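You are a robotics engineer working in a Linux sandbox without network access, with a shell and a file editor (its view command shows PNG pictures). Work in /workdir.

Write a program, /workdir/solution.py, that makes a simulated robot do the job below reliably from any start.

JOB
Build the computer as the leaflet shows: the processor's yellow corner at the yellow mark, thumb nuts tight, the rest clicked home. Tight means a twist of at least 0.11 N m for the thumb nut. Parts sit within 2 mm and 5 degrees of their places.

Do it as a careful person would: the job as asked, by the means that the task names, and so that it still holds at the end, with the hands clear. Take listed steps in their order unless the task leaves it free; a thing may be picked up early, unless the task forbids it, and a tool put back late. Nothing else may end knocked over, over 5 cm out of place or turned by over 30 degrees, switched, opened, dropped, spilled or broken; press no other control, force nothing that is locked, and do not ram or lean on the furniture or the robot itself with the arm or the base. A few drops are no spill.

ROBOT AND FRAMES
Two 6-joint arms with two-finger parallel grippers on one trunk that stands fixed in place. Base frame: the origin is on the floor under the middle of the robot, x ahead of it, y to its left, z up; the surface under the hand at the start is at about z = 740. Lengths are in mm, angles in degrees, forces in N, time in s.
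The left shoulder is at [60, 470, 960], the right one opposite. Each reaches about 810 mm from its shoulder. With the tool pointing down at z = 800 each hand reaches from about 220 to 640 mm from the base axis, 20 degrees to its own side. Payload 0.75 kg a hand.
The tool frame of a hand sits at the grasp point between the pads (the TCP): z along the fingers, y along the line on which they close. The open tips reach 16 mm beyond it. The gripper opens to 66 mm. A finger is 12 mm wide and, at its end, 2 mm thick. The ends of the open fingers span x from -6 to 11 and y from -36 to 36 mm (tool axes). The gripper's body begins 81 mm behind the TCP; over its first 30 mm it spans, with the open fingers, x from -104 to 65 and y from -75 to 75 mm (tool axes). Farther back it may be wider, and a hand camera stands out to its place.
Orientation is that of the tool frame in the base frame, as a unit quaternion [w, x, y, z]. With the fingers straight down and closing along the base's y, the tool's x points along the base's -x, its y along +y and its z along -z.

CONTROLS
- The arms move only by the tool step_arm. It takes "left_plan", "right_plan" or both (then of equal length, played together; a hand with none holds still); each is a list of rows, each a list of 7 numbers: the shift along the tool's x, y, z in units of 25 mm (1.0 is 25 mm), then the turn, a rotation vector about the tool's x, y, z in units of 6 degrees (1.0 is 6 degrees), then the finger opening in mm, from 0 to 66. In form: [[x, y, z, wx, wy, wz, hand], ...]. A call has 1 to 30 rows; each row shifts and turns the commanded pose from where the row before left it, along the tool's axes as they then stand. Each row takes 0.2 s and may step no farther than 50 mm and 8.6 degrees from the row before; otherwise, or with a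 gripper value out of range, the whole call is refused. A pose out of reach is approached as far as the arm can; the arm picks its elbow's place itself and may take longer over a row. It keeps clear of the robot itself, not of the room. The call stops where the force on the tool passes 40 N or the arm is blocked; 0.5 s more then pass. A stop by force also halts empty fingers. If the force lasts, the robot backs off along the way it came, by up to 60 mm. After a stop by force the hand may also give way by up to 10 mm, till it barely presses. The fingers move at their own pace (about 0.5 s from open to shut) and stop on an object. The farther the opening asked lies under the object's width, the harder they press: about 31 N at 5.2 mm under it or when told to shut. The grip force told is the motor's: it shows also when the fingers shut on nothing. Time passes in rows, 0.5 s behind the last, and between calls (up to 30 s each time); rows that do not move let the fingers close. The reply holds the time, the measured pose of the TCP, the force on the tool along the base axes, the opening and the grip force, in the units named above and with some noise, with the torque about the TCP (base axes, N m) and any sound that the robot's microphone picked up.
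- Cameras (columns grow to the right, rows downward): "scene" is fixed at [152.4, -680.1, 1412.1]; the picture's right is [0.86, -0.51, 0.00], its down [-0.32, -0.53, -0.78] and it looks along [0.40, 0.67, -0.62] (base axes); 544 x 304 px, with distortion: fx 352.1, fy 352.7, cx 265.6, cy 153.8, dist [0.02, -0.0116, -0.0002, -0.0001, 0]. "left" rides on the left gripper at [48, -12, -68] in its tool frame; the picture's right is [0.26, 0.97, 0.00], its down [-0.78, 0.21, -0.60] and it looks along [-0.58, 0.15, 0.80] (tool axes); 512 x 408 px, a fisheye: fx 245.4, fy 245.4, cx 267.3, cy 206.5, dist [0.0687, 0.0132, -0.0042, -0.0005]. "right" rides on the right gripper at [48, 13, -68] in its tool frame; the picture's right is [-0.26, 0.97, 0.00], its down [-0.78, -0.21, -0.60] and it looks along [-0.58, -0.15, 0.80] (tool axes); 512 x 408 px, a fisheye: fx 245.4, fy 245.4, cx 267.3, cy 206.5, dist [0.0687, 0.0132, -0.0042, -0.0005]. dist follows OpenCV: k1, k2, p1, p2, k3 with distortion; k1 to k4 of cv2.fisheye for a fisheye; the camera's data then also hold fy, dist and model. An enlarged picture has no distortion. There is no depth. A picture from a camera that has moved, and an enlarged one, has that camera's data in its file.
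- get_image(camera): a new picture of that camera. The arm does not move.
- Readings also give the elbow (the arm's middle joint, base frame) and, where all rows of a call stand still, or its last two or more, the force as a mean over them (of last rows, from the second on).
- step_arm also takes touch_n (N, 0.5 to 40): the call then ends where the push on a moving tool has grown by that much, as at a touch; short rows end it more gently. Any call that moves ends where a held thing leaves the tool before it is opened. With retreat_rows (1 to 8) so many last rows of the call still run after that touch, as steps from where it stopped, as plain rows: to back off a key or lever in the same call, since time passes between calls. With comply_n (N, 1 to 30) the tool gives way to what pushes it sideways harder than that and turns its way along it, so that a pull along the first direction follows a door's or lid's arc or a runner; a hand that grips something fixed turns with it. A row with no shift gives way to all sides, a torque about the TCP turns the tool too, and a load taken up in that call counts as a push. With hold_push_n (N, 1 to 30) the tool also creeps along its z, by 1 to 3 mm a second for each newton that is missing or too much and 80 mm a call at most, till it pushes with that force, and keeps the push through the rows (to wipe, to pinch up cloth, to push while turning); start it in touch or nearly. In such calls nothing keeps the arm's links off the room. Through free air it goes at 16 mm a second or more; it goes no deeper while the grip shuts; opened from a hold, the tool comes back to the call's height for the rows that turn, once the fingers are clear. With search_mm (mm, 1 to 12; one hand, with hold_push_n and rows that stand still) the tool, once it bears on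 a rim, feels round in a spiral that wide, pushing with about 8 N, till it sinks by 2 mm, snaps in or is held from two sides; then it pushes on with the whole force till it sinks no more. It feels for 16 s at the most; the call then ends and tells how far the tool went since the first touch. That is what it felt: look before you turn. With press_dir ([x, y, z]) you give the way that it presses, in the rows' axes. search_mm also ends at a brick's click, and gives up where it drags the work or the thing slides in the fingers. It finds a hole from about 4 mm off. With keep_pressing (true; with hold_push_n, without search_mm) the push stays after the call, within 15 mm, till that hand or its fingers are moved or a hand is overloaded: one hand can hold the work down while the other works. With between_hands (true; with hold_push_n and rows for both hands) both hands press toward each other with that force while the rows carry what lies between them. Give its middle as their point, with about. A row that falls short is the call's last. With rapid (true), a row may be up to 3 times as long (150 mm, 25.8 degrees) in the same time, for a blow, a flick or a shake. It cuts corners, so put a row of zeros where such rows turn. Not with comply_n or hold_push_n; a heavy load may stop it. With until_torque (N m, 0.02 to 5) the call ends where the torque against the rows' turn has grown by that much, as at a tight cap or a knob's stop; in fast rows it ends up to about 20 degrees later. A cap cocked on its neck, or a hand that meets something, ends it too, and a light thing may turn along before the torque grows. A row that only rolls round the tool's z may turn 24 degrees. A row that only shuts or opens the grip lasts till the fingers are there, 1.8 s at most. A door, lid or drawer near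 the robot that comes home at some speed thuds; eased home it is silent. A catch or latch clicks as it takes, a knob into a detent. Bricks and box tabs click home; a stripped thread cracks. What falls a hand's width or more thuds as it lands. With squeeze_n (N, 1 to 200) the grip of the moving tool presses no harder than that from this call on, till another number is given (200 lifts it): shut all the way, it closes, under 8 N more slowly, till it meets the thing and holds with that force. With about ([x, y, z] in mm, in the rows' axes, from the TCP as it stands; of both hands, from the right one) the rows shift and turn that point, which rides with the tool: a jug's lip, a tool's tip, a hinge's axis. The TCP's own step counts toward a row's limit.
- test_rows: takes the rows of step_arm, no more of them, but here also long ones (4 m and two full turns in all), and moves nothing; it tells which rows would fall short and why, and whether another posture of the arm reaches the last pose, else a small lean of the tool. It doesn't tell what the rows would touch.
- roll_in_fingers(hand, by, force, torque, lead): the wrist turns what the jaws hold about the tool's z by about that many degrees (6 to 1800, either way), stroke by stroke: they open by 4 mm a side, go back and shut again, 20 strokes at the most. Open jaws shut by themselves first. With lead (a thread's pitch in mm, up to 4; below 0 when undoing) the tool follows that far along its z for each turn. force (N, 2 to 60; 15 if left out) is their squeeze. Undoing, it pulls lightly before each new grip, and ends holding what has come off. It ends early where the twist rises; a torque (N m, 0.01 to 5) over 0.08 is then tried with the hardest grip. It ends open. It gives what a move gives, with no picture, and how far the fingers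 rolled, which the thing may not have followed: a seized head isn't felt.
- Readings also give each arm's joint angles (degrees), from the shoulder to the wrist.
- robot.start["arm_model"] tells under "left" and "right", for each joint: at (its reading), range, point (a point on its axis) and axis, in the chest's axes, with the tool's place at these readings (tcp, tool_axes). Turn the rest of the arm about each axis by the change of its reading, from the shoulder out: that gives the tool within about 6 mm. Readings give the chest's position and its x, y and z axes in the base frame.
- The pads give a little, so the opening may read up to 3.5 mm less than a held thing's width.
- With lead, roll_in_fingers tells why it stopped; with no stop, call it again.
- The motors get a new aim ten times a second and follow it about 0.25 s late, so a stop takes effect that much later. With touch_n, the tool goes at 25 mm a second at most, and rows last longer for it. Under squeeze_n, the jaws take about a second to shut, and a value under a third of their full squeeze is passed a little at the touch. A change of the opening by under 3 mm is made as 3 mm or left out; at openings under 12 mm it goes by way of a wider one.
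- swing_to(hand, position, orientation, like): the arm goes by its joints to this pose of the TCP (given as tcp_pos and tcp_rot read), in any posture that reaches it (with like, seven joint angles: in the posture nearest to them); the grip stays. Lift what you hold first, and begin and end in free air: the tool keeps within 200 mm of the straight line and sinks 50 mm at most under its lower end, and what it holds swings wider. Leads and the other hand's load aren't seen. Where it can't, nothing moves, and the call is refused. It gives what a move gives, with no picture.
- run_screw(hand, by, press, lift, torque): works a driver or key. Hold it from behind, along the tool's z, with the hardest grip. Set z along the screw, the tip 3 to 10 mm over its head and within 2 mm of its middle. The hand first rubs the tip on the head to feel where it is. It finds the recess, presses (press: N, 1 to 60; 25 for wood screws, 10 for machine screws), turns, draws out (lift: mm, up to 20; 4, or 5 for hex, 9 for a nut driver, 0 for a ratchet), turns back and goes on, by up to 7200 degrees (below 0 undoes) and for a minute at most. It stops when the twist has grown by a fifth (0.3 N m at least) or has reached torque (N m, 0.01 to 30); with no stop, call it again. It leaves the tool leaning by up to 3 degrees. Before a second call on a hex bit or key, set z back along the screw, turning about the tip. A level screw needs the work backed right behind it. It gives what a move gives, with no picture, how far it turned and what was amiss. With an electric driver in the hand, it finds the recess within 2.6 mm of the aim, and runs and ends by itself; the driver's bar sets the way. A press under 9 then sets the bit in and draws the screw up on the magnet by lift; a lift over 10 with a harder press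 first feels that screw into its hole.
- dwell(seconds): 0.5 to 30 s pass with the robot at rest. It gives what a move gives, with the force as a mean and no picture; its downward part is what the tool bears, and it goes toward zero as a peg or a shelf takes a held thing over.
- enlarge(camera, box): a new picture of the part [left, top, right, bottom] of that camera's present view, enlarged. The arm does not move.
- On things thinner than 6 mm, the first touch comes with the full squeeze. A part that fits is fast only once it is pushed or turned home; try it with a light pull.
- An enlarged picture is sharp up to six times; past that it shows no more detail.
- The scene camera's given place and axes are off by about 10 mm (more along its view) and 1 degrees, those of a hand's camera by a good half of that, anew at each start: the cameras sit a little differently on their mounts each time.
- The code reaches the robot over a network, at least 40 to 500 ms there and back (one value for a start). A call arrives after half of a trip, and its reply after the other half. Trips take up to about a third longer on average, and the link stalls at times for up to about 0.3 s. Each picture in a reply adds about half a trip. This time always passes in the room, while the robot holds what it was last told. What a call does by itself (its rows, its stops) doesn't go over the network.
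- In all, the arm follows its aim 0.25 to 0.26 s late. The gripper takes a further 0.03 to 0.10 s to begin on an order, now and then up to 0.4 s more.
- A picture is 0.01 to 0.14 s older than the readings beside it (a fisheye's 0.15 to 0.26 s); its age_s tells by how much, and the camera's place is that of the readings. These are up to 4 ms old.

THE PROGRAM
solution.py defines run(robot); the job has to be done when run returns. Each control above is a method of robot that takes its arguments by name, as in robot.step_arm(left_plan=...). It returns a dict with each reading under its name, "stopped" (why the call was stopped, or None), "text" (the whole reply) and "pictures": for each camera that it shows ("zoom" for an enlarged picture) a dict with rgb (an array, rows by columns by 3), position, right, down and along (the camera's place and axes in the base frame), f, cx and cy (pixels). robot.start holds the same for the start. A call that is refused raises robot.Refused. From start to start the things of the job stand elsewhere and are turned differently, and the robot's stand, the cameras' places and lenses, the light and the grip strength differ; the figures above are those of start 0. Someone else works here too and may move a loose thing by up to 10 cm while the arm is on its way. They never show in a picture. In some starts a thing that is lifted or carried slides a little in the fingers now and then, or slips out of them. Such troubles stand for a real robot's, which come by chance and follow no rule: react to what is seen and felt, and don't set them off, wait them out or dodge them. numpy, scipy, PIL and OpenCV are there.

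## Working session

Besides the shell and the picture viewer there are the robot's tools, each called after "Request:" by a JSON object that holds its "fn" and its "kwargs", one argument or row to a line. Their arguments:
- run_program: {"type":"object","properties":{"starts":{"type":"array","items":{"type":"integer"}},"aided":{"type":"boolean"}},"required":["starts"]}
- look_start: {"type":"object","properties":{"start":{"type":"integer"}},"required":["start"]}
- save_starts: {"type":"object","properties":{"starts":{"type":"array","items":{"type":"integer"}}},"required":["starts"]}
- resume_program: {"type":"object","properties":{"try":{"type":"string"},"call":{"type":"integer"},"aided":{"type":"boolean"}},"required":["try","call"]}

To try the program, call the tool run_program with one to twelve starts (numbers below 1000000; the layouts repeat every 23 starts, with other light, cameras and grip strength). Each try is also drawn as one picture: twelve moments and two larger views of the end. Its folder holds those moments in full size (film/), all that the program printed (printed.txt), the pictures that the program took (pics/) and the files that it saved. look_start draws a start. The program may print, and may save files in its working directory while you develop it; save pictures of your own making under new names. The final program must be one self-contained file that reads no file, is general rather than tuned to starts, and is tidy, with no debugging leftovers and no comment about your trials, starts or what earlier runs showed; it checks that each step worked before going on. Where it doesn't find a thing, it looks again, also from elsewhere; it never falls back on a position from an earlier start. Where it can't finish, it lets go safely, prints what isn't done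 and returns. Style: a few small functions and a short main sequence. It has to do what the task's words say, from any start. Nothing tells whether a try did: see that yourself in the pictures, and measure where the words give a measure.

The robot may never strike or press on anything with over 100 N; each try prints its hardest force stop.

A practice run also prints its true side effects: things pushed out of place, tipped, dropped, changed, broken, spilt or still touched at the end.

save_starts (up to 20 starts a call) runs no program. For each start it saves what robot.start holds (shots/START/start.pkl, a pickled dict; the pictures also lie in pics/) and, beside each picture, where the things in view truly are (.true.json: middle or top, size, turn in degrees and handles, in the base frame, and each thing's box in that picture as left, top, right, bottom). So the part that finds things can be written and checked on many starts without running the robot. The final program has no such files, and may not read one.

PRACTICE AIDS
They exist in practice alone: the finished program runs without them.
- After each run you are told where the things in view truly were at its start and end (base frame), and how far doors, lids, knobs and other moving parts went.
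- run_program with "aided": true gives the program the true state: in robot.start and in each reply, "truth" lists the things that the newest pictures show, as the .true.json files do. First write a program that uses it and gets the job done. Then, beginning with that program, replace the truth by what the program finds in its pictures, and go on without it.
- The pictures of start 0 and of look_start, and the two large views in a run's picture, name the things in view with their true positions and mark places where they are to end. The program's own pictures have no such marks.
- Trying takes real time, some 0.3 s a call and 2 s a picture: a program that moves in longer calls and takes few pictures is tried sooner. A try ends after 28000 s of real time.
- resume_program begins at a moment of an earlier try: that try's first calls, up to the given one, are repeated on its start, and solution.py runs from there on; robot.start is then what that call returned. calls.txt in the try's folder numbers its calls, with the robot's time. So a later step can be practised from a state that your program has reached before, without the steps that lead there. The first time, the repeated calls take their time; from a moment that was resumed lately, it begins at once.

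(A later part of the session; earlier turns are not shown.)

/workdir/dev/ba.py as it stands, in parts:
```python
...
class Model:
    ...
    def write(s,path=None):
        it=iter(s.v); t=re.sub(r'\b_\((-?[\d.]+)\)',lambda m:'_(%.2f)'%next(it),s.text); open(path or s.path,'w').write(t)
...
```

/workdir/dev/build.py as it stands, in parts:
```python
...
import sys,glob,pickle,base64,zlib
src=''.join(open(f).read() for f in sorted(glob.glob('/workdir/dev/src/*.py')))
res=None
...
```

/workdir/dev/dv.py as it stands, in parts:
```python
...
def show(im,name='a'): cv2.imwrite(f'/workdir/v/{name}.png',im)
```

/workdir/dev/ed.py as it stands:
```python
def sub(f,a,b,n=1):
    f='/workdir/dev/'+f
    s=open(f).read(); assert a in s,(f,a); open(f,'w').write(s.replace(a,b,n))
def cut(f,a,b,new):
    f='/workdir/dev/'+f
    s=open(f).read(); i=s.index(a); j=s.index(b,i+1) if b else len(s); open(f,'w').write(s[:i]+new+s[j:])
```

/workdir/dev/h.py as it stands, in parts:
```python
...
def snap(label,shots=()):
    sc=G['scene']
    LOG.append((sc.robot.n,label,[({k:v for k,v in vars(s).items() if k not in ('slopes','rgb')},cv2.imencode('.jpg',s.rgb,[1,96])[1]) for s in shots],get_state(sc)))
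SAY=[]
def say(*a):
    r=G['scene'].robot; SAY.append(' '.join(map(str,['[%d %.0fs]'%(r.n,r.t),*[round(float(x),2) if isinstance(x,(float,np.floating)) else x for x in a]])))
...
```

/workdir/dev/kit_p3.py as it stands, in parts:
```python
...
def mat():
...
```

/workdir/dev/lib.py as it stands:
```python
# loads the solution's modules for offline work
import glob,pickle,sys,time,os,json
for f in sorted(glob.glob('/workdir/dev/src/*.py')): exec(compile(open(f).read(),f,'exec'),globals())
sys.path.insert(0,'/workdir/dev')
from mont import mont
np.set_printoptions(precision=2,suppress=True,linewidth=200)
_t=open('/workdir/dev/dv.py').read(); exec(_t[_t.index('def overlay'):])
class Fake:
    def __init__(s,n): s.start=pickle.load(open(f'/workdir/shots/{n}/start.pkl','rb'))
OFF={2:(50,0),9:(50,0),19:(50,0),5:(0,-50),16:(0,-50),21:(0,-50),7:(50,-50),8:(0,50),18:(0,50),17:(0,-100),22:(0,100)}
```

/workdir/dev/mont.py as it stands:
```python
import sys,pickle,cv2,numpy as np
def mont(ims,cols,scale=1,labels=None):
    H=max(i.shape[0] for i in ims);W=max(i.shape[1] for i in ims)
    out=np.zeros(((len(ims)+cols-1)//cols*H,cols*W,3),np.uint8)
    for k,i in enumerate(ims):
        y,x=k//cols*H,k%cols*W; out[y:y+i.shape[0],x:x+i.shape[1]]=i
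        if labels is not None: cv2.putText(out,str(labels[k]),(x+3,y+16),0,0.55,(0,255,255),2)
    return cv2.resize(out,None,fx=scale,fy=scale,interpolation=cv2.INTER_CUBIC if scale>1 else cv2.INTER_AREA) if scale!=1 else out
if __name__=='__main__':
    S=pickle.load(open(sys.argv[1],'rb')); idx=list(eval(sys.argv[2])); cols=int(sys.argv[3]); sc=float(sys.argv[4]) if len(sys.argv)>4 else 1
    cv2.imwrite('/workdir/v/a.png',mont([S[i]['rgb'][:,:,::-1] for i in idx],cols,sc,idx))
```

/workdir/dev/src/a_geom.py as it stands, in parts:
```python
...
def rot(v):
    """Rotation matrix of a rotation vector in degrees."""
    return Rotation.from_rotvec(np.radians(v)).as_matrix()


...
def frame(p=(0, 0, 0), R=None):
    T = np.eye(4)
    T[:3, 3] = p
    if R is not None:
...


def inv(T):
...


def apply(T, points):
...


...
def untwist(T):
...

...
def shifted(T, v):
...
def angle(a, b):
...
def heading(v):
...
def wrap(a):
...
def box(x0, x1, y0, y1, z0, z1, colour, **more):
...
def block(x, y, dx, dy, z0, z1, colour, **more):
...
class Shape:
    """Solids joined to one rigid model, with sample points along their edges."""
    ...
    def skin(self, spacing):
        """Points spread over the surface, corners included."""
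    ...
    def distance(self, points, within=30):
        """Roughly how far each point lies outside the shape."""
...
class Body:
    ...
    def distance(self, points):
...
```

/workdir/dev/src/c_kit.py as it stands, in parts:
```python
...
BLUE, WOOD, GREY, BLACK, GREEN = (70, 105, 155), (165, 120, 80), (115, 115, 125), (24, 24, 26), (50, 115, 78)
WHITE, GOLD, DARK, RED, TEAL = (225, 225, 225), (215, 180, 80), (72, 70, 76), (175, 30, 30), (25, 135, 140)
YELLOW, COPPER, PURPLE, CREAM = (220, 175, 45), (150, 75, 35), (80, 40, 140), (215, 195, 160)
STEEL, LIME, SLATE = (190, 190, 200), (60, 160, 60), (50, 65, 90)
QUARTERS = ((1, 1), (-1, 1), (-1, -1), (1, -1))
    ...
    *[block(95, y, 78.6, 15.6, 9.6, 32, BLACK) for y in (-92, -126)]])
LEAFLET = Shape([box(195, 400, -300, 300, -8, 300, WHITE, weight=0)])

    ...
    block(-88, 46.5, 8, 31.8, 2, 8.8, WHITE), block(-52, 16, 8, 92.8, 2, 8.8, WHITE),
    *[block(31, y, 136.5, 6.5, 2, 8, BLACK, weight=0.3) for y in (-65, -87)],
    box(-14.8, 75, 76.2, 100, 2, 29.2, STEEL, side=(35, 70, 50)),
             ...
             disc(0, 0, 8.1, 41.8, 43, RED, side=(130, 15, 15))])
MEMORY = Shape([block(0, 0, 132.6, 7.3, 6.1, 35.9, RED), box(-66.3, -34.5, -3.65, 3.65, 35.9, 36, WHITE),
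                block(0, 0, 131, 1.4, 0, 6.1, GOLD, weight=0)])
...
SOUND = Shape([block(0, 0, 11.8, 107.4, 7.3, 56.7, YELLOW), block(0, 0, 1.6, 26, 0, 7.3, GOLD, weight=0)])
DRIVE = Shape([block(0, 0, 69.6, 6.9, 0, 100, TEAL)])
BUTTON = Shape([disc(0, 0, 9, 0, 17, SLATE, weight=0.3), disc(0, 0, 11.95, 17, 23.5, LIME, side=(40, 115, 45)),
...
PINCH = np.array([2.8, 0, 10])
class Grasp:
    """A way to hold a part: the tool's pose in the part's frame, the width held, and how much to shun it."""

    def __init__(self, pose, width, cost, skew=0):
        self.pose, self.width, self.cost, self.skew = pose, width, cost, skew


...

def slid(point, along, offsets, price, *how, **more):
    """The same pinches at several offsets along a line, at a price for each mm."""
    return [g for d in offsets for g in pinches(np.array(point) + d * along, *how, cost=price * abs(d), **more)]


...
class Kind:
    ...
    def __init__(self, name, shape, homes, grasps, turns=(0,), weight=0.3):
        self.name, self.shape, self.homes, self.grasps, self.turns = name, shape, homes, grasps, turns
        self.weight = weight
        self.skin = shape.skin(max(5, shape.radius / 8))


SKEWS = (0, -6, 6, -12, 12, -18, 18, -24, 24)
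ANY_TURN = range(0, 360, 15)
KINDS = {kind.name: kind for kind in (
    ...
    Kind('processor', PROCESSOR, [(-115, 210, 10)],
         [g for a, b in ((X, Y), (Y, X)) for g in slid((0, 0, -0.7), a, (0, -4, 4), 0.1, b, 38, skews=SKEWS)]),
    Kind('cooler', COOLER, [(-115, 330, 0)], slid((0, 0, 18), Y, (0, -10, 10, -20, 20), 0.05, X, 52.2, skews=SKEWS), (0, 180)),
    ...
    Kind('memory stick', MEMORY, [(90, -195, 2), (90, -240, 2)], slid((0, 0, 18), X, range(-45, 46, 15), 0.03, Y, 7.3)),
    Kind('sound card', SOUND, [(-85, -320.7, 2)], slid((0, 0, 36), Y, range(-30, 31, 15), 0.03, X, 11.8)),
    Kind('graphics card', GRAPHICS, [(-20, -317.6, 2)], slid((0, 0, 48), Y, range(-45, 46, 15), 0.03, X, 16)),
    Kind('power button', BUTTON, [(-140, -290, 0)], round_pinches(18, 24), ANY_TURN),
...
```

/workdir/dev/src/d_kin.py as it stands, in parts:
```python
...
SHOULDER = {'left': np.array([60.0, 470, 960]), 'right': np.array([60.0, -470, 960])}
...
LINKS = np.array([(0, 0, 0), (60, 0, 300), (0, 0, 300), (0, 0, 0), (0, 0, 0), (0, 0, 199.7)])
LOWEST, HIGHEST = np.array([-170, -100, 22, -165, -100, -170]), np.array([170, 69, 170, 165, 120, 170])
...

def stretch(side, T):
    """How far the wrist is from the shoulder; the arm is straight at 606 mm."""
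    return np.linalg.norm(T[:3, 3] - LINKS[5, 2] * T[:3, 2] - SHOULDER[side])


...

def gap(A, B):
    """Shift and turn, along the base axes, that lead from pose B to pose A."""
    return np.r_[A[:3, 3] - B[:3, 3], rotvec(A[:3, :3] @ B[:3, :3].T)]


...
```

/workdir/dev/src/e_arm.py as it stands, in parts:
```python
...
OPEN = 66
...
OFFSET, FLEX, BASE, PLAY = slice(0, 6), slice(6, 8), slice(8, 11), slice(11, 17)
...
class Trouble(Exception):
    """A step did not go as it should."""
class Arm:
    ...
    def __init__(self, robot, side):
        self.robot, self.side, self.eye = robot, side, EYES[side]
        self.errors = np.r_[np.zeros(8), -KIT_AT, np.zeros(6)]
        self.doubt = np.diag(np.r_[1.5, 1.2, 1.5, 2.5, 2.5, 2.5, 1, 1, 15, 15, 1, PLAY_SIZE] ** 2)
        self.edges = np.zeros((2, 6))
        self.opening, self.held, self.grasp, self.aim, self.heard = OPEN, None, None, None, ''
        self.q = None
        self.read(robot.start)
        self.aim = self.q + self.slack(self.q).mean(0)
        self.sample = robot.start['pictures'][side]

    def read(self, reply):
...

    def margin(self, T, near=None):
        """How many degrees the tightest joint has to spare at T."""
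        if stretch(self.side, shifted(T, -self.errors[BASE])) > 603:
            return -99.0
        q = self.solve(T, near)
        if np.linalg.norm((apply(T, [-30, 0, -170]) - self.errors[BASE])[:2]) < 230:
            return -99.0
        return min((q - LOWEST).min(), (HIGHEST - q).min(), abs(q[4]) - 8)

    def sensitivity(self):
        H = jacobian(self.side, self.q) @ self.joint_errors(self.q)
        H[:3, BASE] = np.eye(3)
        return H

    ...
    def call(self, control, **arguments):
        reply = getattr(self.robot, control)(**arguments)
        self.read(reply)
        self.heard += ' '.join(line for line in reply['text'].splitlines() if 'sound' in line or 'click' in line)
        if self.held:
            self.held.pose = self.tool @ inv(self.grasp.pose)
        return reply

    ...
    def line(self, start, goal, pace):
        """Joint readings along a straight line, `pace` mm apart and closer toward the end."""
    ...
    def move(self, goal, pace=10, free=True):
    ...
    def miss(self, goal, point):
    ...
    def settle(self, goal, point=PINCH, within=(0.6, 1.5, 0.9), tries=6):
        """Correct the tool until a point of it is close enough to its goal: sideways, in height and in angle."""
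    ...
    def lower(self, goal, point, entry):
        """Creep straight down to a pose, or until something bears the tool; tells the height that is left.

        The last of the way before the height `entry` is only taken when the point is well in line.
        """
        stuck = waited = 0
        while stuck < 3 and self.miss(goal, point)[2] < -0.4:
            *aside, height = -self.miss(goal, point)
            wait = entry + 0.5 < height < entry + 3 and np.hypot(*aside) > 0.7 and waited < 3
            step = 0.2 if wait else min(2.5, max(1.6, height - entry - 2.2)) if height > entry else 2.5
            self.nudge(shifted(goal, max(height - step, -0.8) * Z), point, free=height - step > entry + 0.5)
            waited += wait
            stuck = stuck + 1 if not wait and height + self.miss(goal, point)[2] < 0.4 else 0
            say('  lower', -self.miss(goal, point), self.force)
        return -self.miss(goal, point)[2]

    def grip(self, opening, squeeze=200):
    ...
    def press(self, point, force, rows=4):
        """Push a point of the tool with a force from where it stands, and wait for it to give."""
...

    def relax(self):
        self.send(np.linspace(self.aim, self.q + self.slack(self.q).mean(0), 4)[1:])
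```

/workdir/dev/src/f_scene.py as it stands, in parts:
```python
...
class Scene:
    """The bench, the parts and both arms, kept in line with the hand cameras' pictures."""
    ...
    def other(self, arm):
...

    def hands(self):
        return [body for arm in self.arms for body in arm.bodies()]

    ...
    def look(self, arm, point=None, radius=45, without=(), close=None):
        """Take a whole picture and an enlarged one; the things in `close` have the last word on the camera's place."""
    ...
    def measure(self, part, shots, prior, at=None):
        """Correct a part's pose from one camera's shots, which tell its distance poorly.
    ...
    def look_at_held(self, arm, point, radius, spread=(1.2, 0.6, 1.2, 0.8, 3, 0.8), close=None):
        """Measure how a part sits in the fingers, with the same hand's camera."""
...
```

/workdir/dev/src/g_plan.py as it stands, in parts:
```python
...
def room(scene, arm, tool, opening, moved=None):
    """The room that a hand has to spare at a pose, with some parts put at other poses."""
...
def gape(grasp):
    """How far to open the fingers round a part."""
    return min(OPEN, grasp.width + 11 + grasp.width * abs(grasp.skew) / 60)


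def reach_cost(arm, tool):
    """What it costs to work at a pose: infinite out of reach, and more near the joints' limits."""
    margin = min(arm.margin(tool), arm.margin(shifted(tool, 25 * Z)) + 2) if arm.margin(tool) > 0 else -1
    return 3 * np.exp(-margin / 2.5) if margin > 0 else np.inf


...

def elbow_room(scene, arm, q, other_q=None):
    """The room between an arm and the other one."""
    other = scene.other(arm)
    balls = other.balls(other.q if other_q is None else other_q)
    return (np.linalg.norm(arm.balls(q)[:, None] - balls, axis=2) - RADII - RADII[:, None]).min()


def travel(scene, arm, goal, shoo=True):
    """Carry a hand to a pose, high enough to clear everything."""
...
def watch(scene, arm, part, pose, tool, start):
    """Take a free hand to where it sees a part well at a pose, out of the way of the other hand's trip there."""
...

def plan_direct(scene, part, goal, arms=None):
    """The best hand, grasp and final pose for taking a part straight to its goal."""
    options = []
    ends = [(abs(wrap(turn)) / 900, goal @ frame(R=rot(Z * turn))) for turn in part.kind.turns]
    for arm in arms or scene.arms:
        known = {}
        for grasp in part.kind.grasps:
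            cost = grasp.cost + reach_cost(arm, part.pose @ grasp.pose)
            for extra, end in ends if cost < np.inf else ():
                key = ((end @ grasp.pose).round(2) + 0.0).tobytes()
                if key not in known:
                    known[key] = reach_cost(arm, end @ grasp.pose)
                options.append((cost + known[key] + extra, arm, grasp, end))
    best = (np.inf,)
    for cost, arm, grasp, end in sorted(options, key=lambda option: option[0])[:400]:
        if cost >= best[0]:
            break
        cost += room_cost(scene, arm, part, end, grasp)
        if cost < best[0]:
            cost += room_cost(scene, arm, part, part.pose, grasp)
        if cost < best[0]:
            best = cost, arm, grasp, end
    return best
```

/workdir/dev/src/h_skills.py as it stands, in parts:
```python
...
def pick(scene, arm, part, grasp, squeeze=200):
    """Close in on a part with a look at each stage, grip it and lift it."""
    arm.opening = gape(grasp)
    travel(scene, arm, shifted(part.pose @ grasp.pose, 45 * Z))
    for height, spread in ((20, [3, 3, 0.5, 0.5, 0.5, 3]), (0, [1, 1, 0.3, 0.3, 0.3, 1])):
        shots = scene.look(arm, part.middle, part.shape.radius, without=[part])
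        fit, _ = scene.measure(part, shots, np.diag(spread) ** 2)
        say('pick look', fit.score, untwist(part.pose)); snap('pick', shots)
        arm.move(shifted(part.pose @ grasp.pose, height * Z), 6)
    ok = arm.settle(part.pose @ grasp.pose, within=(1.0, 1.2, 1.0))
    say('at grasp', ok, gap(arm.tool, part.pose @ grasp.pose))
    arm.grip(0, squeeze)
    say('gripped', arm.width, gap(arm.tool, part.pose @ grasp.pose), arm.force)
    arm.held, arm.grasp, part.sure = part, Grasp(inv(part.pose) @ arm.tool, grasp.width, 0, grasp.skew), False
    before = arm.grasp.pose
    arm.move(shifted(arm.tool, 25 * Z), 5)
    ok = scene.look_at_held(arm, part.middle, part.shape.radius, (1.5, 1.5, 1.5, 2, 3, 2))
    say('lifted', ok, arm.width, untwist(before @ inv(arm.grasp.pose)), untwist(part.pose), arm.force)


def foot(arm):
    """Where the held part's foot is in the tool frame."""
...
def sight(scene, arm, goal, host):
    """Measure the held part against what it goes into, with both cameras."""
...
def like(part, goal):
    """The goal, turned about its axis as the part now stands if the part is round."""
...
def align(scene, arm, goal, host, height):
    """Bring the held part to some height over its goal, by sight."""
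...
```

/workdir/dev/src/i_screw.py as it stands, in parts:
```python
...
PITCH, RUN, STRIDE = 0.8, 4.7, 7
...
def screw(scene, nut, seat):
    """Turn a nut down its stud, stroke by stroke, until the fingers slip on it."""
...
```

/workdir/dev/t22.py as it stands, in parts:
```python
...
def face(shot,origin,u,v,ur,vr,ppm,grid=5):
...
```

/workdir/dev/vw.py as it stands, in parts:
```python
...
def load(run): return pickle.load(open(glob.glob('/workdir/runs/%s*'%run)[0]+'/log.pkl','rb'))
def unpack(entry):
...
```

```bash
cd /workdir/dev; cat ed.py; cp -r src src_bak2; cat > e1.py <<'EOF'
from ed import *
import re
def rep(f,a,b):
    p='/workdir/dev/src/'+f; s=open(p).read(); assert s.count(a)==1,(f,a,s.count(a)); open(p,'w').write(s.replace(a,b))
def between_(f,a,b,new):
    p='/workdir/dev/src/'+f; s=open(p).read(); i=s.index(a); j=s.index(b,i) if b else len(s); open(p,'w').write(s[:i]+new+s[j:])
EOF
cat > e2.py <<'EOF'
exec(open('e1.py').read())
between_('c_kit.py','MEMORY = Shape(','DRIVE = Shape(','''MEMORY = Shape([block(0, 0, 132.2, 7.1, 6, 36, RED), box(-66.4, -35.5, -3.75, 3.75, 33.8, 36.2, WHITE),
                block(0, 0, 128, 1.6, 0, 6, OLIVE, weight=0.5)])
GRAPHICS = Shape([box(-8, 8, -83.9, 78.2, 5.6, 70.6, DARK, side=(45, 47, 55)), box(-9, 9, 78.2, 79.2, 5.6, 75, STEEL, weight=0.3),
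                  block(0, 0, 1.6, 86, 0, 5.6, OLIVE, weight=0.5)])
SOUND = Shape([box(-5.9, 5.9, -59.4, 46.9, 6, 57, YELLOW), box(-9, 9, 46.9, 48.1, 6, 61, STEEL, weight=0.3),
               block(0, 0, 1.6, 25, 0, 6, OLIVE, weight=0.5)])
''')
rep('c_kit.py','STEEL, LIME, SLATE = (190, 190, 200), (60, 160, 60), (50, 65, 90)','STEEL, LIME, SLATE, OLIVE = (190, 190, 200), (60, 160, 60), (50, 65, 90), (90, 120, 30)')
rep('c_kit.py','*[block(31, y, 136.5, 6.5, 2, 8, BLACK, weight=0.3) for y in (-65, -87)]','*[block(31, y, 134.8, 6.2, 2, 8.8, BLACK, weight=0.3) for y in (-65, -87)]')
rep('c_kit.py',"[(-85, -320.7, 2)], slid((0, 0, 36), Y, range(-30, 31, 15)","[(-85, -315, 2)], slid((0, -5, 36), Y, range(-30, 31, 15)")
rep('c_kit.py',"[(-20, -317.6, 2)], slid((0, 0, 48)","[(-20, -315, 2)], slid((0, 0, 48)")
rep('c_kit.py','''        self.weight = weight
        self.skin =''','''        self.weight, self.tools = weight, np.array([grasp.pose for grasp in grasps])
        self.skin =''')
open('src/c_kit.py','a').write('''

class Seat:
    """A place on a host for a kind of part; its guides begin `entry` mm higher, and `force` is the most that clicks it home."""

    def __init__(self, name, host, at, entry, force=0):
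        self.name, self.host, self.at, self.entry, self.force = name, host, frame(at), entry, force


LEAFLET_STEPS = (
    Seat('motherboard', 'plate', (45, 40, 18), 11),
    Seat('thumb nut', 'plate', (-45, -50, 20), 9), Seat('thumb nut', 'plate', (135, 130, 20), 9),
    Seat('processor', 'motherboard', (42, 12, 4), 2.4),
    Seat('cooler', 'motherboard', (42, 12, 8), 10.5),
    Seat('thumb nut', 'motherboard', (42, -40, 16.5), 9), Seat('thumb nut', 'motherboard', (42, 64, 16.5), 9),
    Seat('heat sink', 'motherboard', (-16, 25, 4), 3, 26), Seat('fan', 'cooler', (0, 0, 32), 4, 26),
    Seat('memory stick', 'motherboard', (31, -65, 4), 5, 32), Seat('memory stick', 'motherboard', (31, -87, 4), 5, 32),
    Seat('sound card', 'motherboard', (-88, 46.5, 4), 5, 32), Seat('graphics card', 'motherboard', (-52, 16, 4), 5, 32),
    Seat('power button', 'plate', (-30, -110, 12), 16, 20),
    Seat('drive', 'plate', (95, -92, 10), 22, 26), Seat('drive', 'plate', (95, -126, 10), 22, 26))
''')
rep('c_kit.py',"LEAFLET = Shape([box(195","LEAFLET = Shape([box(195")
# vectorised reach
between_('d_kin.py','def stretch(','def gap(','''def bent_down(side, T):
    """Joint angles with the wrist bent down for one or many tool poses; beyond reach, the elbow is under its range."""
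    x, y, z = (T[..., :3, 3] - LINKS[5, 2] * T[..., :3, 2] - SHOULDER[side]).T
    upper, fore, crank = np.hypot(60, 300), 300, heading((300, 60))
    bend = np.arccos(np.clip((x * x + y * y + z * z - upper ** 2 - fore ** 2) / (2 * upper * fore), -1, 0.99))
    lift = heading((z, np.hypot(x, y))) - heading((upper + fore * np.cos(bend), fore * np.sin(bend)))
    q = [heading((x, y)), lift - crank, np.degrees(bend) + crank]
    M = T[..., :3, :3].swapaxes(-1, -2) @ rot(np.multiply.outer(q[0], Z)) @ rot(np.multiply.outer(q[1] + q[2], Y))
    x, y, z = M[..., 2, :].T
    return np.stack([*q, heading((x, y)), heading((z, np.hypot(x, y))), heading((-M[..., 0, 2], M[..., 1, 2]))], -1)


def inverse(side, T, near=None):
    """Joint angles for a tool pose: with the wrist bent down, or else closest to `near`."""
    q = bent_down(side, T)
    if near is None:
        return q
    options = q, q * [1, 1, 1, 1, -1, 1] + [0, 0, 0, 180, 0, 180]
    return min((near + wrap(option - near) for option in options), key=lambda option: np.abs(option - near).sum())


''')
between_('e_arm.py','    def margin(','    def sensitivity(','''    def margin(self, T):
        """How many degrees the tightest joint has to spare at one or many poses."""
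        T = shifted(T, -self.errors[BASE])
        q = bent_down(self.side, T)
        stretched, q = q[..., 2] < LOWEST[2], q - self.errors[OFFSET]
        spare = np.minimum(np.minimum(q - LOWEST, HIGHEST - q).min(-1), q[..., 4] - 8)
        at_trunk = np.linalg.norm((T @ [-30, 0, -170, 1])[..., :2], axis=-1) < 230
        return np.where(stretched | at_trunk, -99.0, spare)

''')
rep('e_arm.py','''        self.heard += ' '.join(line for line in reply['text'].splitlines() if 'sound' in line or 'click' in line)
''','''        for line in reply['text'].splitlines():
            if line.startswith('heard') and ('snap' in line or 'pop' in line):
                self.clicked = line.rfind('snap') > line.rfind('pop')
''')
rep('e_arm.py',"self.aim, self.heard = OPEN, None, None, None, ''","self.aim, self.clicked = OPEN, None, None, None, False")
between_('e_arm.py','    def relax(',None,'''    def relax(self, point):
        """Ease a push off without pulling."""
        self.press(point, -2.5 * Z, 3)
''')
between_('g_plan.py','def reach_cost(','def elbow_room(','''def reach_cost(arm, tools, spare=0):
    """What it costs to work at one or many poses: infinite out of reach, and more near the joints' limits."""
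    margin = np.minimum(arm.margin(tools), arm.margin(shifted(tools, 25 * Z)) + 2)
    return np.where(margin > 0, 3 * np.exp((spare - np.maximum(margin, 0)) / 2.5), np.inf)


def room_cost(scene, arm, part, pose, grasp):
    spare = np.inf
    for lift, opening in ((0, gape(grasp)), (14, gape(grasp)), (0, grasp.width)):
        moved = {part: pose if opening > grasp.width else shifted(pose, -999 * Z)}
        spare = min(spare, room(scene, arm, shifted(pose @ grasp.pose, lift * Z), opening, moved))
        if spare <= 0:
            return np.inf
    return 2 * np.exp(-spare)


''')
between_('g_plan.py','def plan_direct(',None,'''class Carry:
    """The best hand and grasp for taking a part from one pose to another, or to one that is like it."""

    def __init__(self, scene, part, start, goal, force=0, limit=np.inf):
        self.cost, kind = limit, part.kind
        ends = np.array([goal @ frame(R=rot(Z * turn)) for turn in kind.turns])
        costs = np.array([[reach_cost(arm, end @ kind.tools, force / 10) for end in ends] for arm in scene.arms])
        costs += [[reach_cost(arm, start @ kind.tools) + [grasp.cost for grasp in kind.grasps]] for arm in scene.arms]
        costs += np.abs(wrap(np.array(kind.turns)))[:, None] / 900
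        rooms = {}
        for flat in costs.argsort(axis=None)[:3000]:
            a, e, g = np.unravel_index(flat, costs.shape)
            cost, arm, grasp = costs[a, e, g], scene.arms[a], kind.grasps[g]
            if cost >= self.cost or len(rooms) > 500:
                break
            for pose in (ends[e], start):
                key = a, ((pose @ grasp.pose).round(1) + 0.0).tobytes()
                if key not in rooms and cost < self.cost:
                    rooms[key] = room_cost(scene, arm, part, pose, grasp)
                cost += rooms.get(key, 0)
            if cost < self.cost:
                self.cost, self.arm, self.grasp, self.end = cost, arm, grasp, ends[e]
''')
EOF
python e2.py; cat t17.py
```

```text
def sub(f,a,b,n=1):
    f='/workdir/dev/'+f
    s=open(f).read(); assert a in s,(f,a); open(f,'w').write(s.replace(a,b,n))
def cut(f,a,b,new):
    f='/workdir/dev/'+f
    s=open(f).read(); i=s.index(a); j=s.index(b,i+1) if b else len(s); open(f,'w').write(s[:i]+new+s[j:])
exec(open('lib.py').read())
B=frame((45,40,18))
steps=[('motherboard',B),('thumb nut',B@frame((-90,-90,2))),('thumb nut',B@frame((90,90,2))),('processor',B@frame((42,12,4))),('cooler',B@frame((42,12,8))),('thumb nut',B@frame((42,-40,16.5))),('thumb nut',B@frame((42,64,16.5))),
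 ('heat sink',B@frame((-16,25,4))),('fan',B@frame((42,12,40))),('memory stick',B@frame((31,-65,2))),('memory stick',B@frame((31,-87,2))),('sound card',B@frame((-88,38,2))),('graphics card',B@frame((-52,10,2))),('power button',frame((-30,-110,11))),('drive',frame((95,-94,10))),('drive',frame((95,-126,10)))]
for off in eval(sys.argv[1]):
    sc=Scene(Fake(29)); print(off)
    for a in sc.arms: a.errors[BASE]-=[*off,0]
    for name,goal in steps:
        if name=='thumb nut':
            p=[p for p in sc.parts if p.kind.name==name and not p.fitted][0]; p.pose=goal; p.fitted=True; continue
        p=[p for p in sc.parts if p.kind.name==name and not p.fitted][0]; t=time.time()
        b=plan_direct(sc,p,goal)
        if b[0]<np.inf:
            c,a,g,e=b; T=e@g.pose
            print('  %-14s %.1f %-5s tilt %.0f az %.0f skew %d cam %s off %s margin %.1f room %.1f'%(name,c,a.side,angle(T[:3,2],-Z),heading(T[:3,2]),g.skew,'up' if T[2,0]>0 else 'dn',apply(g.pose,PINCH).round(0),a.margin(T),room(sc,a,T,gape(g),{p:e})),a.solve(T).round(0),'%.1fs'%(time.time()-t))
        else: print('  ',name,'NONE')
        p.pose=goal; p.fitted=True
```

```bash
cd /workdir/dev; cat > e3.py <<'EOF'
from ed import *
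sub('src/c_kit.py',"Seat('thumb nut', 'plate', (-45, -50, 20), 9), Seat('thumb nut', 'plate', (135, 130, 20), 9)","Seat('thumb nut', 'plate', (-45, -50, 24.7), 4.3), Seat('thumb nut', 'plate', (135, 130, 24.7), 4.3)")
sub('src/c_kit.py',"Seat('thumb nut', 'motherboard', (42, -40, 16.5), 9), Seat('thumb nut', 'motherboard', (42, 64, 16.5), 9)","Seat('thumb nut', 'motherboard', (42, -40, 21.2), 4.3), Seat('thumb nut', 'motherboard', (42, 64, 21.2), 4.3)")
sub('src/f_scene.py','''    def hands(self):''','''    def named(self, name):
        return [part for part in self.parts if part.kind.name == name]

    def hands(self):''')
open('src/h_skills.py','a').write('''

def bed_down(scene, arm, seat, goal, host, force):
    """Push a part that has entered its guides the rest of the way; tells whether it is home."""
    if not seat.force:
        arm.press(foot(arm), -5 * Z)
        sight(scene, arm, goal, host)
        return gap(arm.held.pose, goal)[2] < min(1.5, seat.entry / 2)
    for push in range(8, force + 1, 6):
        if not arm.clicked:
            arm.press(foot(arm), -push * Z)
            say('press', push, gap(arm.held.pose, goal), arm.force, arm.width, arm.q[1])
    return arm.clicked


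def insert(scene, arm, seat, goal, host):
    """Peck the held part into its seat, with a fresh look now and then."""
    part, rng = arm.held, np.random.default_rng(len(SAY))
    arm.clicked, rim = False, seat.entry
    for peck in range(16):
        if peck % 3 == 0:
            rim = seat.entry if peck % 6 == 0 else rim
            align(scene, arm, goal, host, rim + 5)
            goal = like(part, goal)
        aim = shifted(goal, np.r_[rng.normal(size=2) * min(0.1 * peck, 0.7), 0])
        left = arm.lower(aim @ arm.grasp.pose, foot(arm), rim)
        say('peck', peck, gap(part.pose, goal), arm.force)
        entered = left < seat.entry - min(1.5, seat.entry / 3) or arm.clicked
        if (entered or peck % 3 == 2) and bed_down(scene, arm, seat, goal, host, seat.force if entered else 14):
            return
        arm.relax(foot(arm))
        rim = np.clip(left, min(seat.entry, 5), seat.entry)
        arm.move(shifted(goal, (rim + 3) * Z) @ arm.grasp.pose, 4, free=rim == seat.entry)
    raise Trouble('the %s does not go into its place' % part.kind.name)


def release(arm):
    arm.relax(foot(arm))
    arm.held = None
    arm.grip(gape(arm.grasp))
    arm.move(shifted(arm.tool, 30 * Z), 5)


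def inspect(scene, arm, part, host):
    """Measure a part that has been let go, with both cameras."""
    prior, good = np.diag([1.5, 1.5, 2, 2, 2, 2]) ** 2, False
    for eye in (scene.other(arm), arm):
        shots = scene.look(eye, part.middle, part.shape.radius + 10, close=[host])
        fit, prior = scene.measure(part, shots, prior)
        good |= fit.good
        snap('inspect %.2f' % fit.score, shots)
    return good


def set_down(scene, arm, pose):
    """Stand the held part on the bench."""
    part = arm.held
    travel(scene, arm, shifted(pose, 14 * Z) @ arm.grasp.pose)
    scene.look_at_held(arm, part.middle, part.shape.radius + 12)
    arm.settle(shifted(pose, 6 * Z) @ arm.grasp.pose, foot(arm), (2, 1.5, 1.2), 4)
    arm.lower(shifted(pose, -3 * Z) @ arm.grasp.pose, foot(arm), 0)
    release(arm)
    part.pose = pose


def plan_relay(scene, part, goal, force):
    """Two carries, by way of a free spot on the mat."""
    others = [other for other in scene.parts if other is not part and other.seen]
    spots = [frame((x, y, 0), rot(Z * turn)) for x in (-150, -115) for y in range(-180, 181, 30) for turn in range(0, 180, 30)]
    spots = [spot for spot in spots if min(other.distance(apply(spot, part.kind.skin[::5])).min() for other in others) > 22]
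    rough = [sum(min((reach_cost(arm, spot @ part.kind.tools) + reach_cost(arm, pose @ part.kind.tools) + part.kind.costs).min()
                     for arm in scene.arms) for pose in (part.pose, goal)) for spot in spots]
    best = np.inf, None
    for k in np.argsort(rough)[:8]:
        second = Carry(scene, part, spots[k], goal, force, best[0])
        first = Carry(scene, part, part.pose, spots[k], 0, best[0] - second.cost) if second.cost < best[0] else second
        if first.cost + second.cost < best[0] - 0.01:
            best = first.cost + second.cost, first
    return best


def install(scene, seat, part):
    host = scene.named(seat.host)[0]
    carry = Carry(scene, part, part.pose, host.pose @ seat.at, seat.force)
    if carry.cost > 9:
        cost, first = plan_relay(scene, part, host.pose @ seat.at, seat.force)
        say('relay', carry.cost, cost, first.arm.side, untwist(first.end))
        pick(scene, first.arm, part, first.grasp)
        set_down(scene, first.arm, first.end)
        carry = Carry(scene, part, part.pose, host.pose @ seat.at, seat.force)
    arm, grasp, place = carry.arm, carry.grasp, inv(host.pose) @ carry.end
    say('INSTALL', part.kind.name, arm.side, carry.cost, untwist(grasp.pose), angle(grasp.pose[:3, 2], -Z), arm.margin(carry.end @ grasp.pose))
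    hover = shifted(carry.end, (seat.entry + 5) * Z)
    watch(scene, scene.other(arm), part, hover, hover @ grasp.pose, part.pose @ grasp.pose)
    goal = host.pose @ place
    pick(scene, arm, part, grasp)
    travel(scene, arm, shifted(goal, (seat.entry + 14) * Z) @ arm.grasp.pose)
    insert(scene, arm, seat, goal, host)
    goal = like(part, goal)
    release(arm)
    part.pose = goal
    good = inspect(scene, arm, part, host)
    say('DONE', part.kind.name, good, arm.clicked, gap(part.pose, goal))
    part.pose, part.sure, part.fitted = goal, True, True
    if part.kind.name == 'thumb nut':
        screw(scene, part, shifted(goal, -RUN * Z))
        part.pose = shifted(goal, -RUN * Z)
''')
sub('src/c_kit.py',"np.array([grasp.pose for grasp in grasps])","np.array([grasp.pose for grasp in grasps])\n        self.costs = np.array([grasp.cost for grasp in grasps])")
sub('src/g_plan.py',"[grasp.cost for grasp in kind.grasps]]","kind.costs]")
sub('src/c_kit.py',"SKEWS = (0, -6, 6, -12, 12, -18, 18, -24, 24)\n","")
s=open('src/c_kit.py').read().replace(", skews=SKEWS","")
open('src/c_kit.py','w').write(s)
cut('src/c_kit.py','    def __init__(self, pose, width, cost, skew=0):','def slid(','''    def __init__(self, pose, width, cost=0.0):
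        self.pose, self.width, self.cost = pose, width, cost


def pinches(point, axis, width, way=-Z, tilts=range(-65, 66, 5), cost=0.0):
    """Grasps that close along `axis` and reach as deep as `point` along `way`, tilted about that axis."""
    found = []
    for tilt in tilts:
        along = rot(np.multiply(axis, tilt)) @ way
        middle = point - 5 * way * (np.cos(np.radians(tilt)) + abs(np.sin(np.radians(tilt))))
        for across in (axis, -axis):
            R = np.array([np.cross(across, along), across, along]).T
            found.append(Grasp(frame(middle - R @ PINCH, R), width, cost + abs(tilt) / 60))
    return found


''')
sub('src/g_plan.py',"grasp.width + 11 + grasp.width * abs(grasp.skew) / 60)","grasp.width + 11)")
sub('src/h_skills.py',"grasp.width, 0, grasp.skew)","grasp.width)")
sub('src/e_arm.py',"            say('  lower', -self.miss(goal, point), self.force)\n","")
EOF
python e3.py; cat > xc.py <<'EOF'
import os,re
def start_number(): return int(re.findall(r'\d+',os.getcwd())[-1])
EOF
cat > t32.py <<'EOF'
exec(open('lib.py').read())
for off in eval(sys.argv[1]):
    sc=Scene(Fake(29)); print(off)
    for a in sc.arms: a.errors[BASE]-=[*off,0]
    for seat in LEAFLET_STEPS:
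        p=[p for p in sc.named(seat.name) if not p.fitted][0]; t=time.time(); goal=sc.named(seat.host)[0].pose@seat.at
        b=Carry(sc,p,p.pose,goal,seat.force)
        if b.cost<np.inf:
            c,a,g,e=b.cost,b.arm,b.grasp,b.end; T=e@g.pose
            print('  %-14s %.1f %-5s tilt %.0f az %.0f cam %s off %s margin %.1f room %.1f'%(seat.name,c,a.side,angle(T[:3,2],-Z),heading(T[:3,2]),'up' if T[2,0]>0 else 'dn',apply(g.pose,PINCH).round(0),a.margin(T),room(sc,a,T,gape(g),{p:e})),'%.1fs'%(time.time()-t))
        else:
            c,f=plan_relay(sc,p,goal,seat.force); print('  ',seat.name,'NONE; relay',c,f and (f.arm.side,f.cost,untwist(f.end)),'%.1fs'%(time.time()-t))
        p.pose=goal; p.fitted=True
EOF
python t32.py '[(0,0)]'
```

```text
(0, 0)
  motherboard    0.3 left  tilt 15 az 0 cam dn off [12. 88. 14.] margin 11.0 room 5.5 0.0s
  thumb nut      0.5 left  tilt 25 az -60 cam dn off [ 0.  0. 37.] margin 9.3 room 5.5 0.1s
  thumb nut      0.6 left  tilt 30 az -15 cam up off [ 0.  0. 37.] margin 10.8 room 5.4 0.1s
   processor NONE; relay inf None 2.7s
  cooler         3.8 left  tilt 45 az -90 cam dn off [ 0. 20. 25.] margin 1.0 room 4.5 0.0s
  thumb nut      0.6 right tilt 35 az 30 cam dn off [ 0.  0. 37.] margin 11.2 room 5.4 0.0s
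  thumb nut      0.4 left  tilt 20 az -30 cam dn off [ 0.  0. 37.] margin 10.3 room 5.5 0.1s
   heat sink NONE; relay 1.4760825029159392 ('right', np.float64(0.07469580040035703), array([-150.,    0.,    0.,    0.,    0.,    0.])) 2.8s
  fan            1.3 left  tilt 50 az -0 cam dn off [ 0.  0. 11.] margin 8.7 room 4.2 0.1s
  memory stick   0.9 right tilt 40 az 0 cam up off [ 0.  0. 25.] margin 9.5 room 5.6 0.0s
  memory stick   3.1 right tilt 15 az 0 cam dn off [-45.   0.  24.] margin 9.7 room 0.5 0.4s
  sound card     0.7 right tilt 35 az 90 cam up off [ 0. -5. 43.] margin 12.2 room 5.5 0.0s
  graphics card  0.8 right tilt 35 az 90 cam up off [ 0.  0. 55.] margin 10.6 room 5.5 0.0s
  power button   0.3 right tilt 0 az 0 cam dn off [ 0.  0. 23.] margin 22.3 room 3.6 0.8s
  drive          0.5 right tilt 25 az 0 cam up off [ 0.  0. 85.] margin 15.8 room 5.5 0.0s
  drive          0.3 right tilt 15 az 0 cam dn off [ 0.  0. 84.] margin 12.4 room 5.5 0.0s
```

```bash
cd /workdir/dev; cat > t33.py <<'EOF'
exec(open('lib.py').read())
off=eval(sys.argv[1]); k=int(sys.argv[2])
sc=Scene(Fake(29))
for a in sc.arms: a.errors[BASE]-=[*off,0]
for i,seat in enumerate(LEAFLET_STEPS):
    p=[p for p in sc.named(seat.name) if not p.fitted][0]; goal=sc.named(seat.host)[0].pose@seat.at
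    if i==k:
        rows=[]
        for a in sc.arms:
          for turn in p.kind.turns:
            end=goal@frame(R=rot(Z*turn))
            for g in p.kind.grasps:
                T=end@g.pose
                if a.margin(T)>-1 and a.margin(p.pose@g.pose)>-1:
                    rows.append((a.side,turn,round(angle(T[:3,2],-Z)),round(heading(T[:3,2])),'up' if T[2,0]>0 else 'dn',apply(g.pose,PINCH).round(0),np.array([a.margin(T),a.margin(p.pose@g.pose),room(sc,a,T,gape(g),{p:end}),room(sc,a,T,g.width,{p:shifted(end,-999*Z)}),room(sc,a,p.pose@g.pose,gape(g)),room(sc,a,p.pose@g.pose,g.width,{p:shifted(end,-999*Z)})])))
        rows.sort(key=lambda r:-min(r[-1][0]/3,*r[-1][2:]))
        for r in rows[:int(sys.argv[3])]: print(*r)
        break
    p.pose=goal; p.fitted=True
EOF
python t33.py '(0,0)' 3 14; python t33.py '(0,0)' 4 10;  python t33.py '(0,0)' 10 10
```

```text
left 0 50 0 dn [0. 0. 6.] [ 4.12 18.75  1.3  -0.15  5.54  9.3 ]
left 0 45 0 dn [0. 0. 6.] [ 3.26 26.52  1.3  -0.15  5.54  9.3 ]
left 0 45 0 up [0. 0. 6.] [ 3.61 29.03  1.3  -0.15  5.51  9.3 ]
left 0 40 0 dn [0. 0. 6.] [ 1.39 24.08  1.3  -0.15  5.54  9.3 ]
left 0 40 0 up [0. 0. 6.] [ 2.09 24.3   1.3  -0.15  5.52  9.3 ]
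left 0 50 0 dn [-4.  0.  6.] [ 4.83 18.38  1.3  -0.15  5.54  9.3 ]
left 0 50 0 up [-4.  0.  6.] [ 4.91 34.7   0.54 -0.15  5.51  9.3 ]
left 0 45 0 dn [-4.  0.  6.] [ 4.09 26.05  1.3  -0.15  5.54  9.3 ]
left 0 45 0 up [-4.  0.  6.] [ 4.4  29.3   1.3  -0.15  5.51  9.3 ]
left 0 40 0 dn [-4.  0.  6.] [ 2.43 24.32  1.3  -0.15  5.54  9.3 ]
left 0 40 0 up [-4.  0.  6.] [ 3.05 24.54  1.3  -0.15  5.52  9.3 ]
left 0 35 0 up [-4.  0.  6.] [ 0.47 20.81  1.3  -0.15  5.52  9.3 ]
left 0 50 0 dn [4. 0. 6.] [ 3.37 19.13  1.3  -0.15  5.54  9.3 ]
left 0 45 0 dn [4. 0. 6.] [ 2.38 26.99  1.3  -0.15  5.54  9.3 ]
left 0 45 -90 dn [ 0. 20. 25.] [ 1.02 23.58  4.47  4.47  4.98 18.  ]
left 180 45 -90 dn [  0. -20.  25.] [ 1.02 20.11  4.47  4.47  4.98 18.  ]
left 0 50 -90 dn [ 0. 10. 25.] [ 0.07 19.05  0.09  0.09  5.5  16.51]
left 180 50 -90 dn [  0. -10.  25.] [ 0.07 19.06  0.09  0.09  5.5  18.  ]
left 0 50 -90 dn [ 0. 20. 25.] [ 1.9  18.82 -0.03 -0.03  4.98 18.  ]
left 180 50 -90 dn [  0. -20.  25.] [ 1.9  19.19 -0.03 -0.03  4.98 18.  ]
left 0 40 -90 up [ 0. 20. 25.] [-0.28 38.62  3.24  3.24  5.39 18.  ]
left 180 40 -90 up [  0. -20.  25.] [-0.28 27.63  3.24  3.24  5.39 18.  ]
left 0 45 -90 up [ 0. 10. 25.] [-0.75 39.59  3.41  2.78  5.5  18.  ]
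left 180 45 -90 up [  0. -10.  25.] [-0.75 25.63  3.41  2.78  5.5  18.  ]
right 0 10 0 dn [-45.   0.  24.] [ 4.47 27.    0.79  5.1   5.6  12.1 ]
right 0 10 0 up [-45.   0.  24.] [ 6.36 18.79  0.66  4.74  5.6  12.1 ]
right 0 15 0 dn [-45.   0.  24.] [ 9.69 29.26  0.48  4.5   5.6   8.21]
right 0 15 0 dn [-30.   0.  24.] [ 5.32 27.08  0.48  4.5   5.6   8.21]
right 0 15 0 up [-15.   0.  24.] [ 1.2  20.25  0.5   4.34  5.6  12.1 ]
right 0 15 0 up [-45.   0.  24.] [10.88 23.13  0.28  4.06  5.6  11.27]
right 0 15 0 up [-30.   0.  24.] [ 6.96 21.65  0.28  4.06  5.6  12.1 ]
right 0 20 0 dn [-15.   0.  24.] [ 5.81 26.9   0.25  4.19  4.66  4.66]
right 0 20 0 dn [-45.   0.  24.] [13.18 26.37  0.02  3.92  3.8   3.8 ]
right 0 20 0 dn [-30.   0.  24.] [ 9.92 28.15  0.02  3.92  2.88  2.88]
```

```bash
cd /workdir/dev; sed -i 's/(0, grasp.width)):/(0, grasp.width + 1)):/; s/pose if opening > grasp.width else/pose if opening > grasp.width + 1 else/' src/g_plan.py; python vw.py 035_start52 | cut -c1-1500; cat t22.py | head -30
```

```text
0:#0 begin; 1:#0 begin; 2:#3 survey; 3:#6 survey; 4:#9 survey; 5:#12 survey; 6:#15 survey; 7:#18 survey; 8:#21 survey; 9:#24 survey; 10:#29 post; 11:#33 pick; 12:#36 pick; 13:#42 held 0.81; 14:#47 held 0.74; 15:#49 watch 0.70; 16:#54 held 0.75; 17:#56 watch 0.65; 18:#61 held 0.76; 19:#63 watch 0.66; 20:#73 held 0.76; 21:#75 watch 0.65; 22:#80 rel; 23:#87 post; 24:#93 pick; 25:#96 pick; 26:#102 held 0.72; 27:#107 held 0.75; 28:#109 watch 0.74; 29:#114 held 0.70; 30:#116 watch 0.69; 31:#121 held 0.73; 32:#123 watch 0.68; 33:#129 held 0.77; 34:#131 watch 0.68; 35:#142 held 0.64; 36:#144 watch 0.57; 37:#151 held 0.61; 38:#153 watch 0.62; 39:#158 rel; 40:#168 post; 41:#172 pick; 42:#175 pick; 43:#180 held 0.65; 44:#185 held 0.63; 45:#187 watch 0.58; 46:#190 held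 0.64; 47:#192 watch 0.59; 48:#198 held 0.54; 49:#200 watch 0.58; 50:#204 held 0.64; 51:#206 watch 0.58; 52:#228 held 0.66; 53:#230 watch 0.49; 54:#233 held 0.66; 55:#235 watch 0.45; 56:#240 rel; 57:#247 post; 58:#253 pick; 59:#256 pick; 60:#263 held 0.81; 61:#268 held 0.86; 62:#270 watch 0.83; 63:#276 held 0.85; 64:#278 watch 0.73; 65:#291 held 0.89; 66:#293 watch 0.82; 67:#300 held 0.86; 68:#302 watch 0.82; 69:#307 rel
exec(open('vw.py').read().split("if __name__")[0])
def face(shot,origin,u,v,ur,vr,ppm,grid=5):
    a=np.arange(*ur,1/ppm); b=np.arange(*vr,1/ppm)[::-1]
    P=origin+a[None,:,None]*u+b[:,None,None]*v
    im=cv2.remap(shot.rgb[:,:,::-1].copy(),shot.project(P).astype(np.float32),None,cv2.INTER_CUBIC)
    im=(255*(im/255.)**.65).astype(np.uint8)
    for x in np.arange(np.ceil(ur[0]/grid)*grid,ur[1],grid):
        c=int(round((x-ur[0])*ppm)); im[::6,min(c,im.shape[1]-1)]=(0,255,255); cv2.putText(im,'%g'%x,(c-8,11),0,.38,(255,255,255),1,cv2.LINE_AA)
    for y in np.arange(np.ceil(vr[0]/grid)*grid,vr[1],grid):
        r=len(b)-1-int(round((y-vr[0])*ppm)); im[r,::6]=(0,255,255); cv2.putText(im,'%g'%y,(0,r+4),0,.38,(255,255,255),1,cv2.LINE_AA)
    return im
def side(shot,origin,ur,vr,ppm,grid=5):
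    d=origin-shot.pose[:3,3]; return face(shot,origin,unit(np.cross(d,Z)),Z,ur,vr,ppm,grid)
if __name__=='__main__':
    L=load('026'); ims=[]
    for i in (0,3,12,13):
        sc,sh=unpack(L[i]); p=sc.parts[5 if i==0 else 3].pose[:3,3]
        if i==13: p=np.array([135,130,20.])
        ims.append(side(sh[-1],p,(-15,15),(-14,54),12))
    show(np.hstack(ims))
```

```bash
cd /workdir/dev; cat > t34.py <<'EOF'
exec(open('t22.py').read().split("if __name__")[0])
L=load('035_start52'); ims=[]
for i,z in ((41,6),(58,6),(7,4)):
    sc,sh=unpack(L[i])
    yr=(100,420) if i==41 else (-420,-100)
    ims.append(face(sh[0],np.array([0,0,z]),X,Y,(-200,200),yr,1.5,50))
show(np.hstack(ims))
EOF
python t34.py
```

```text
Traceback (most recent call last):
  File "/workdir/dev/t34.py", line 1, in <module>
    exec(open('t22.py').read().split("if __name__")[0])
    ~~~~^^^^^^^^^^^^^^^^^^^^^^^^^^^^^^^^^^^^^^^^^^^^^^^
  File "<string>", line 1
    exec(open('vw.py').read().split("
                                    ^
SyntaxError: unterminated string literal (detected at line 1)
```

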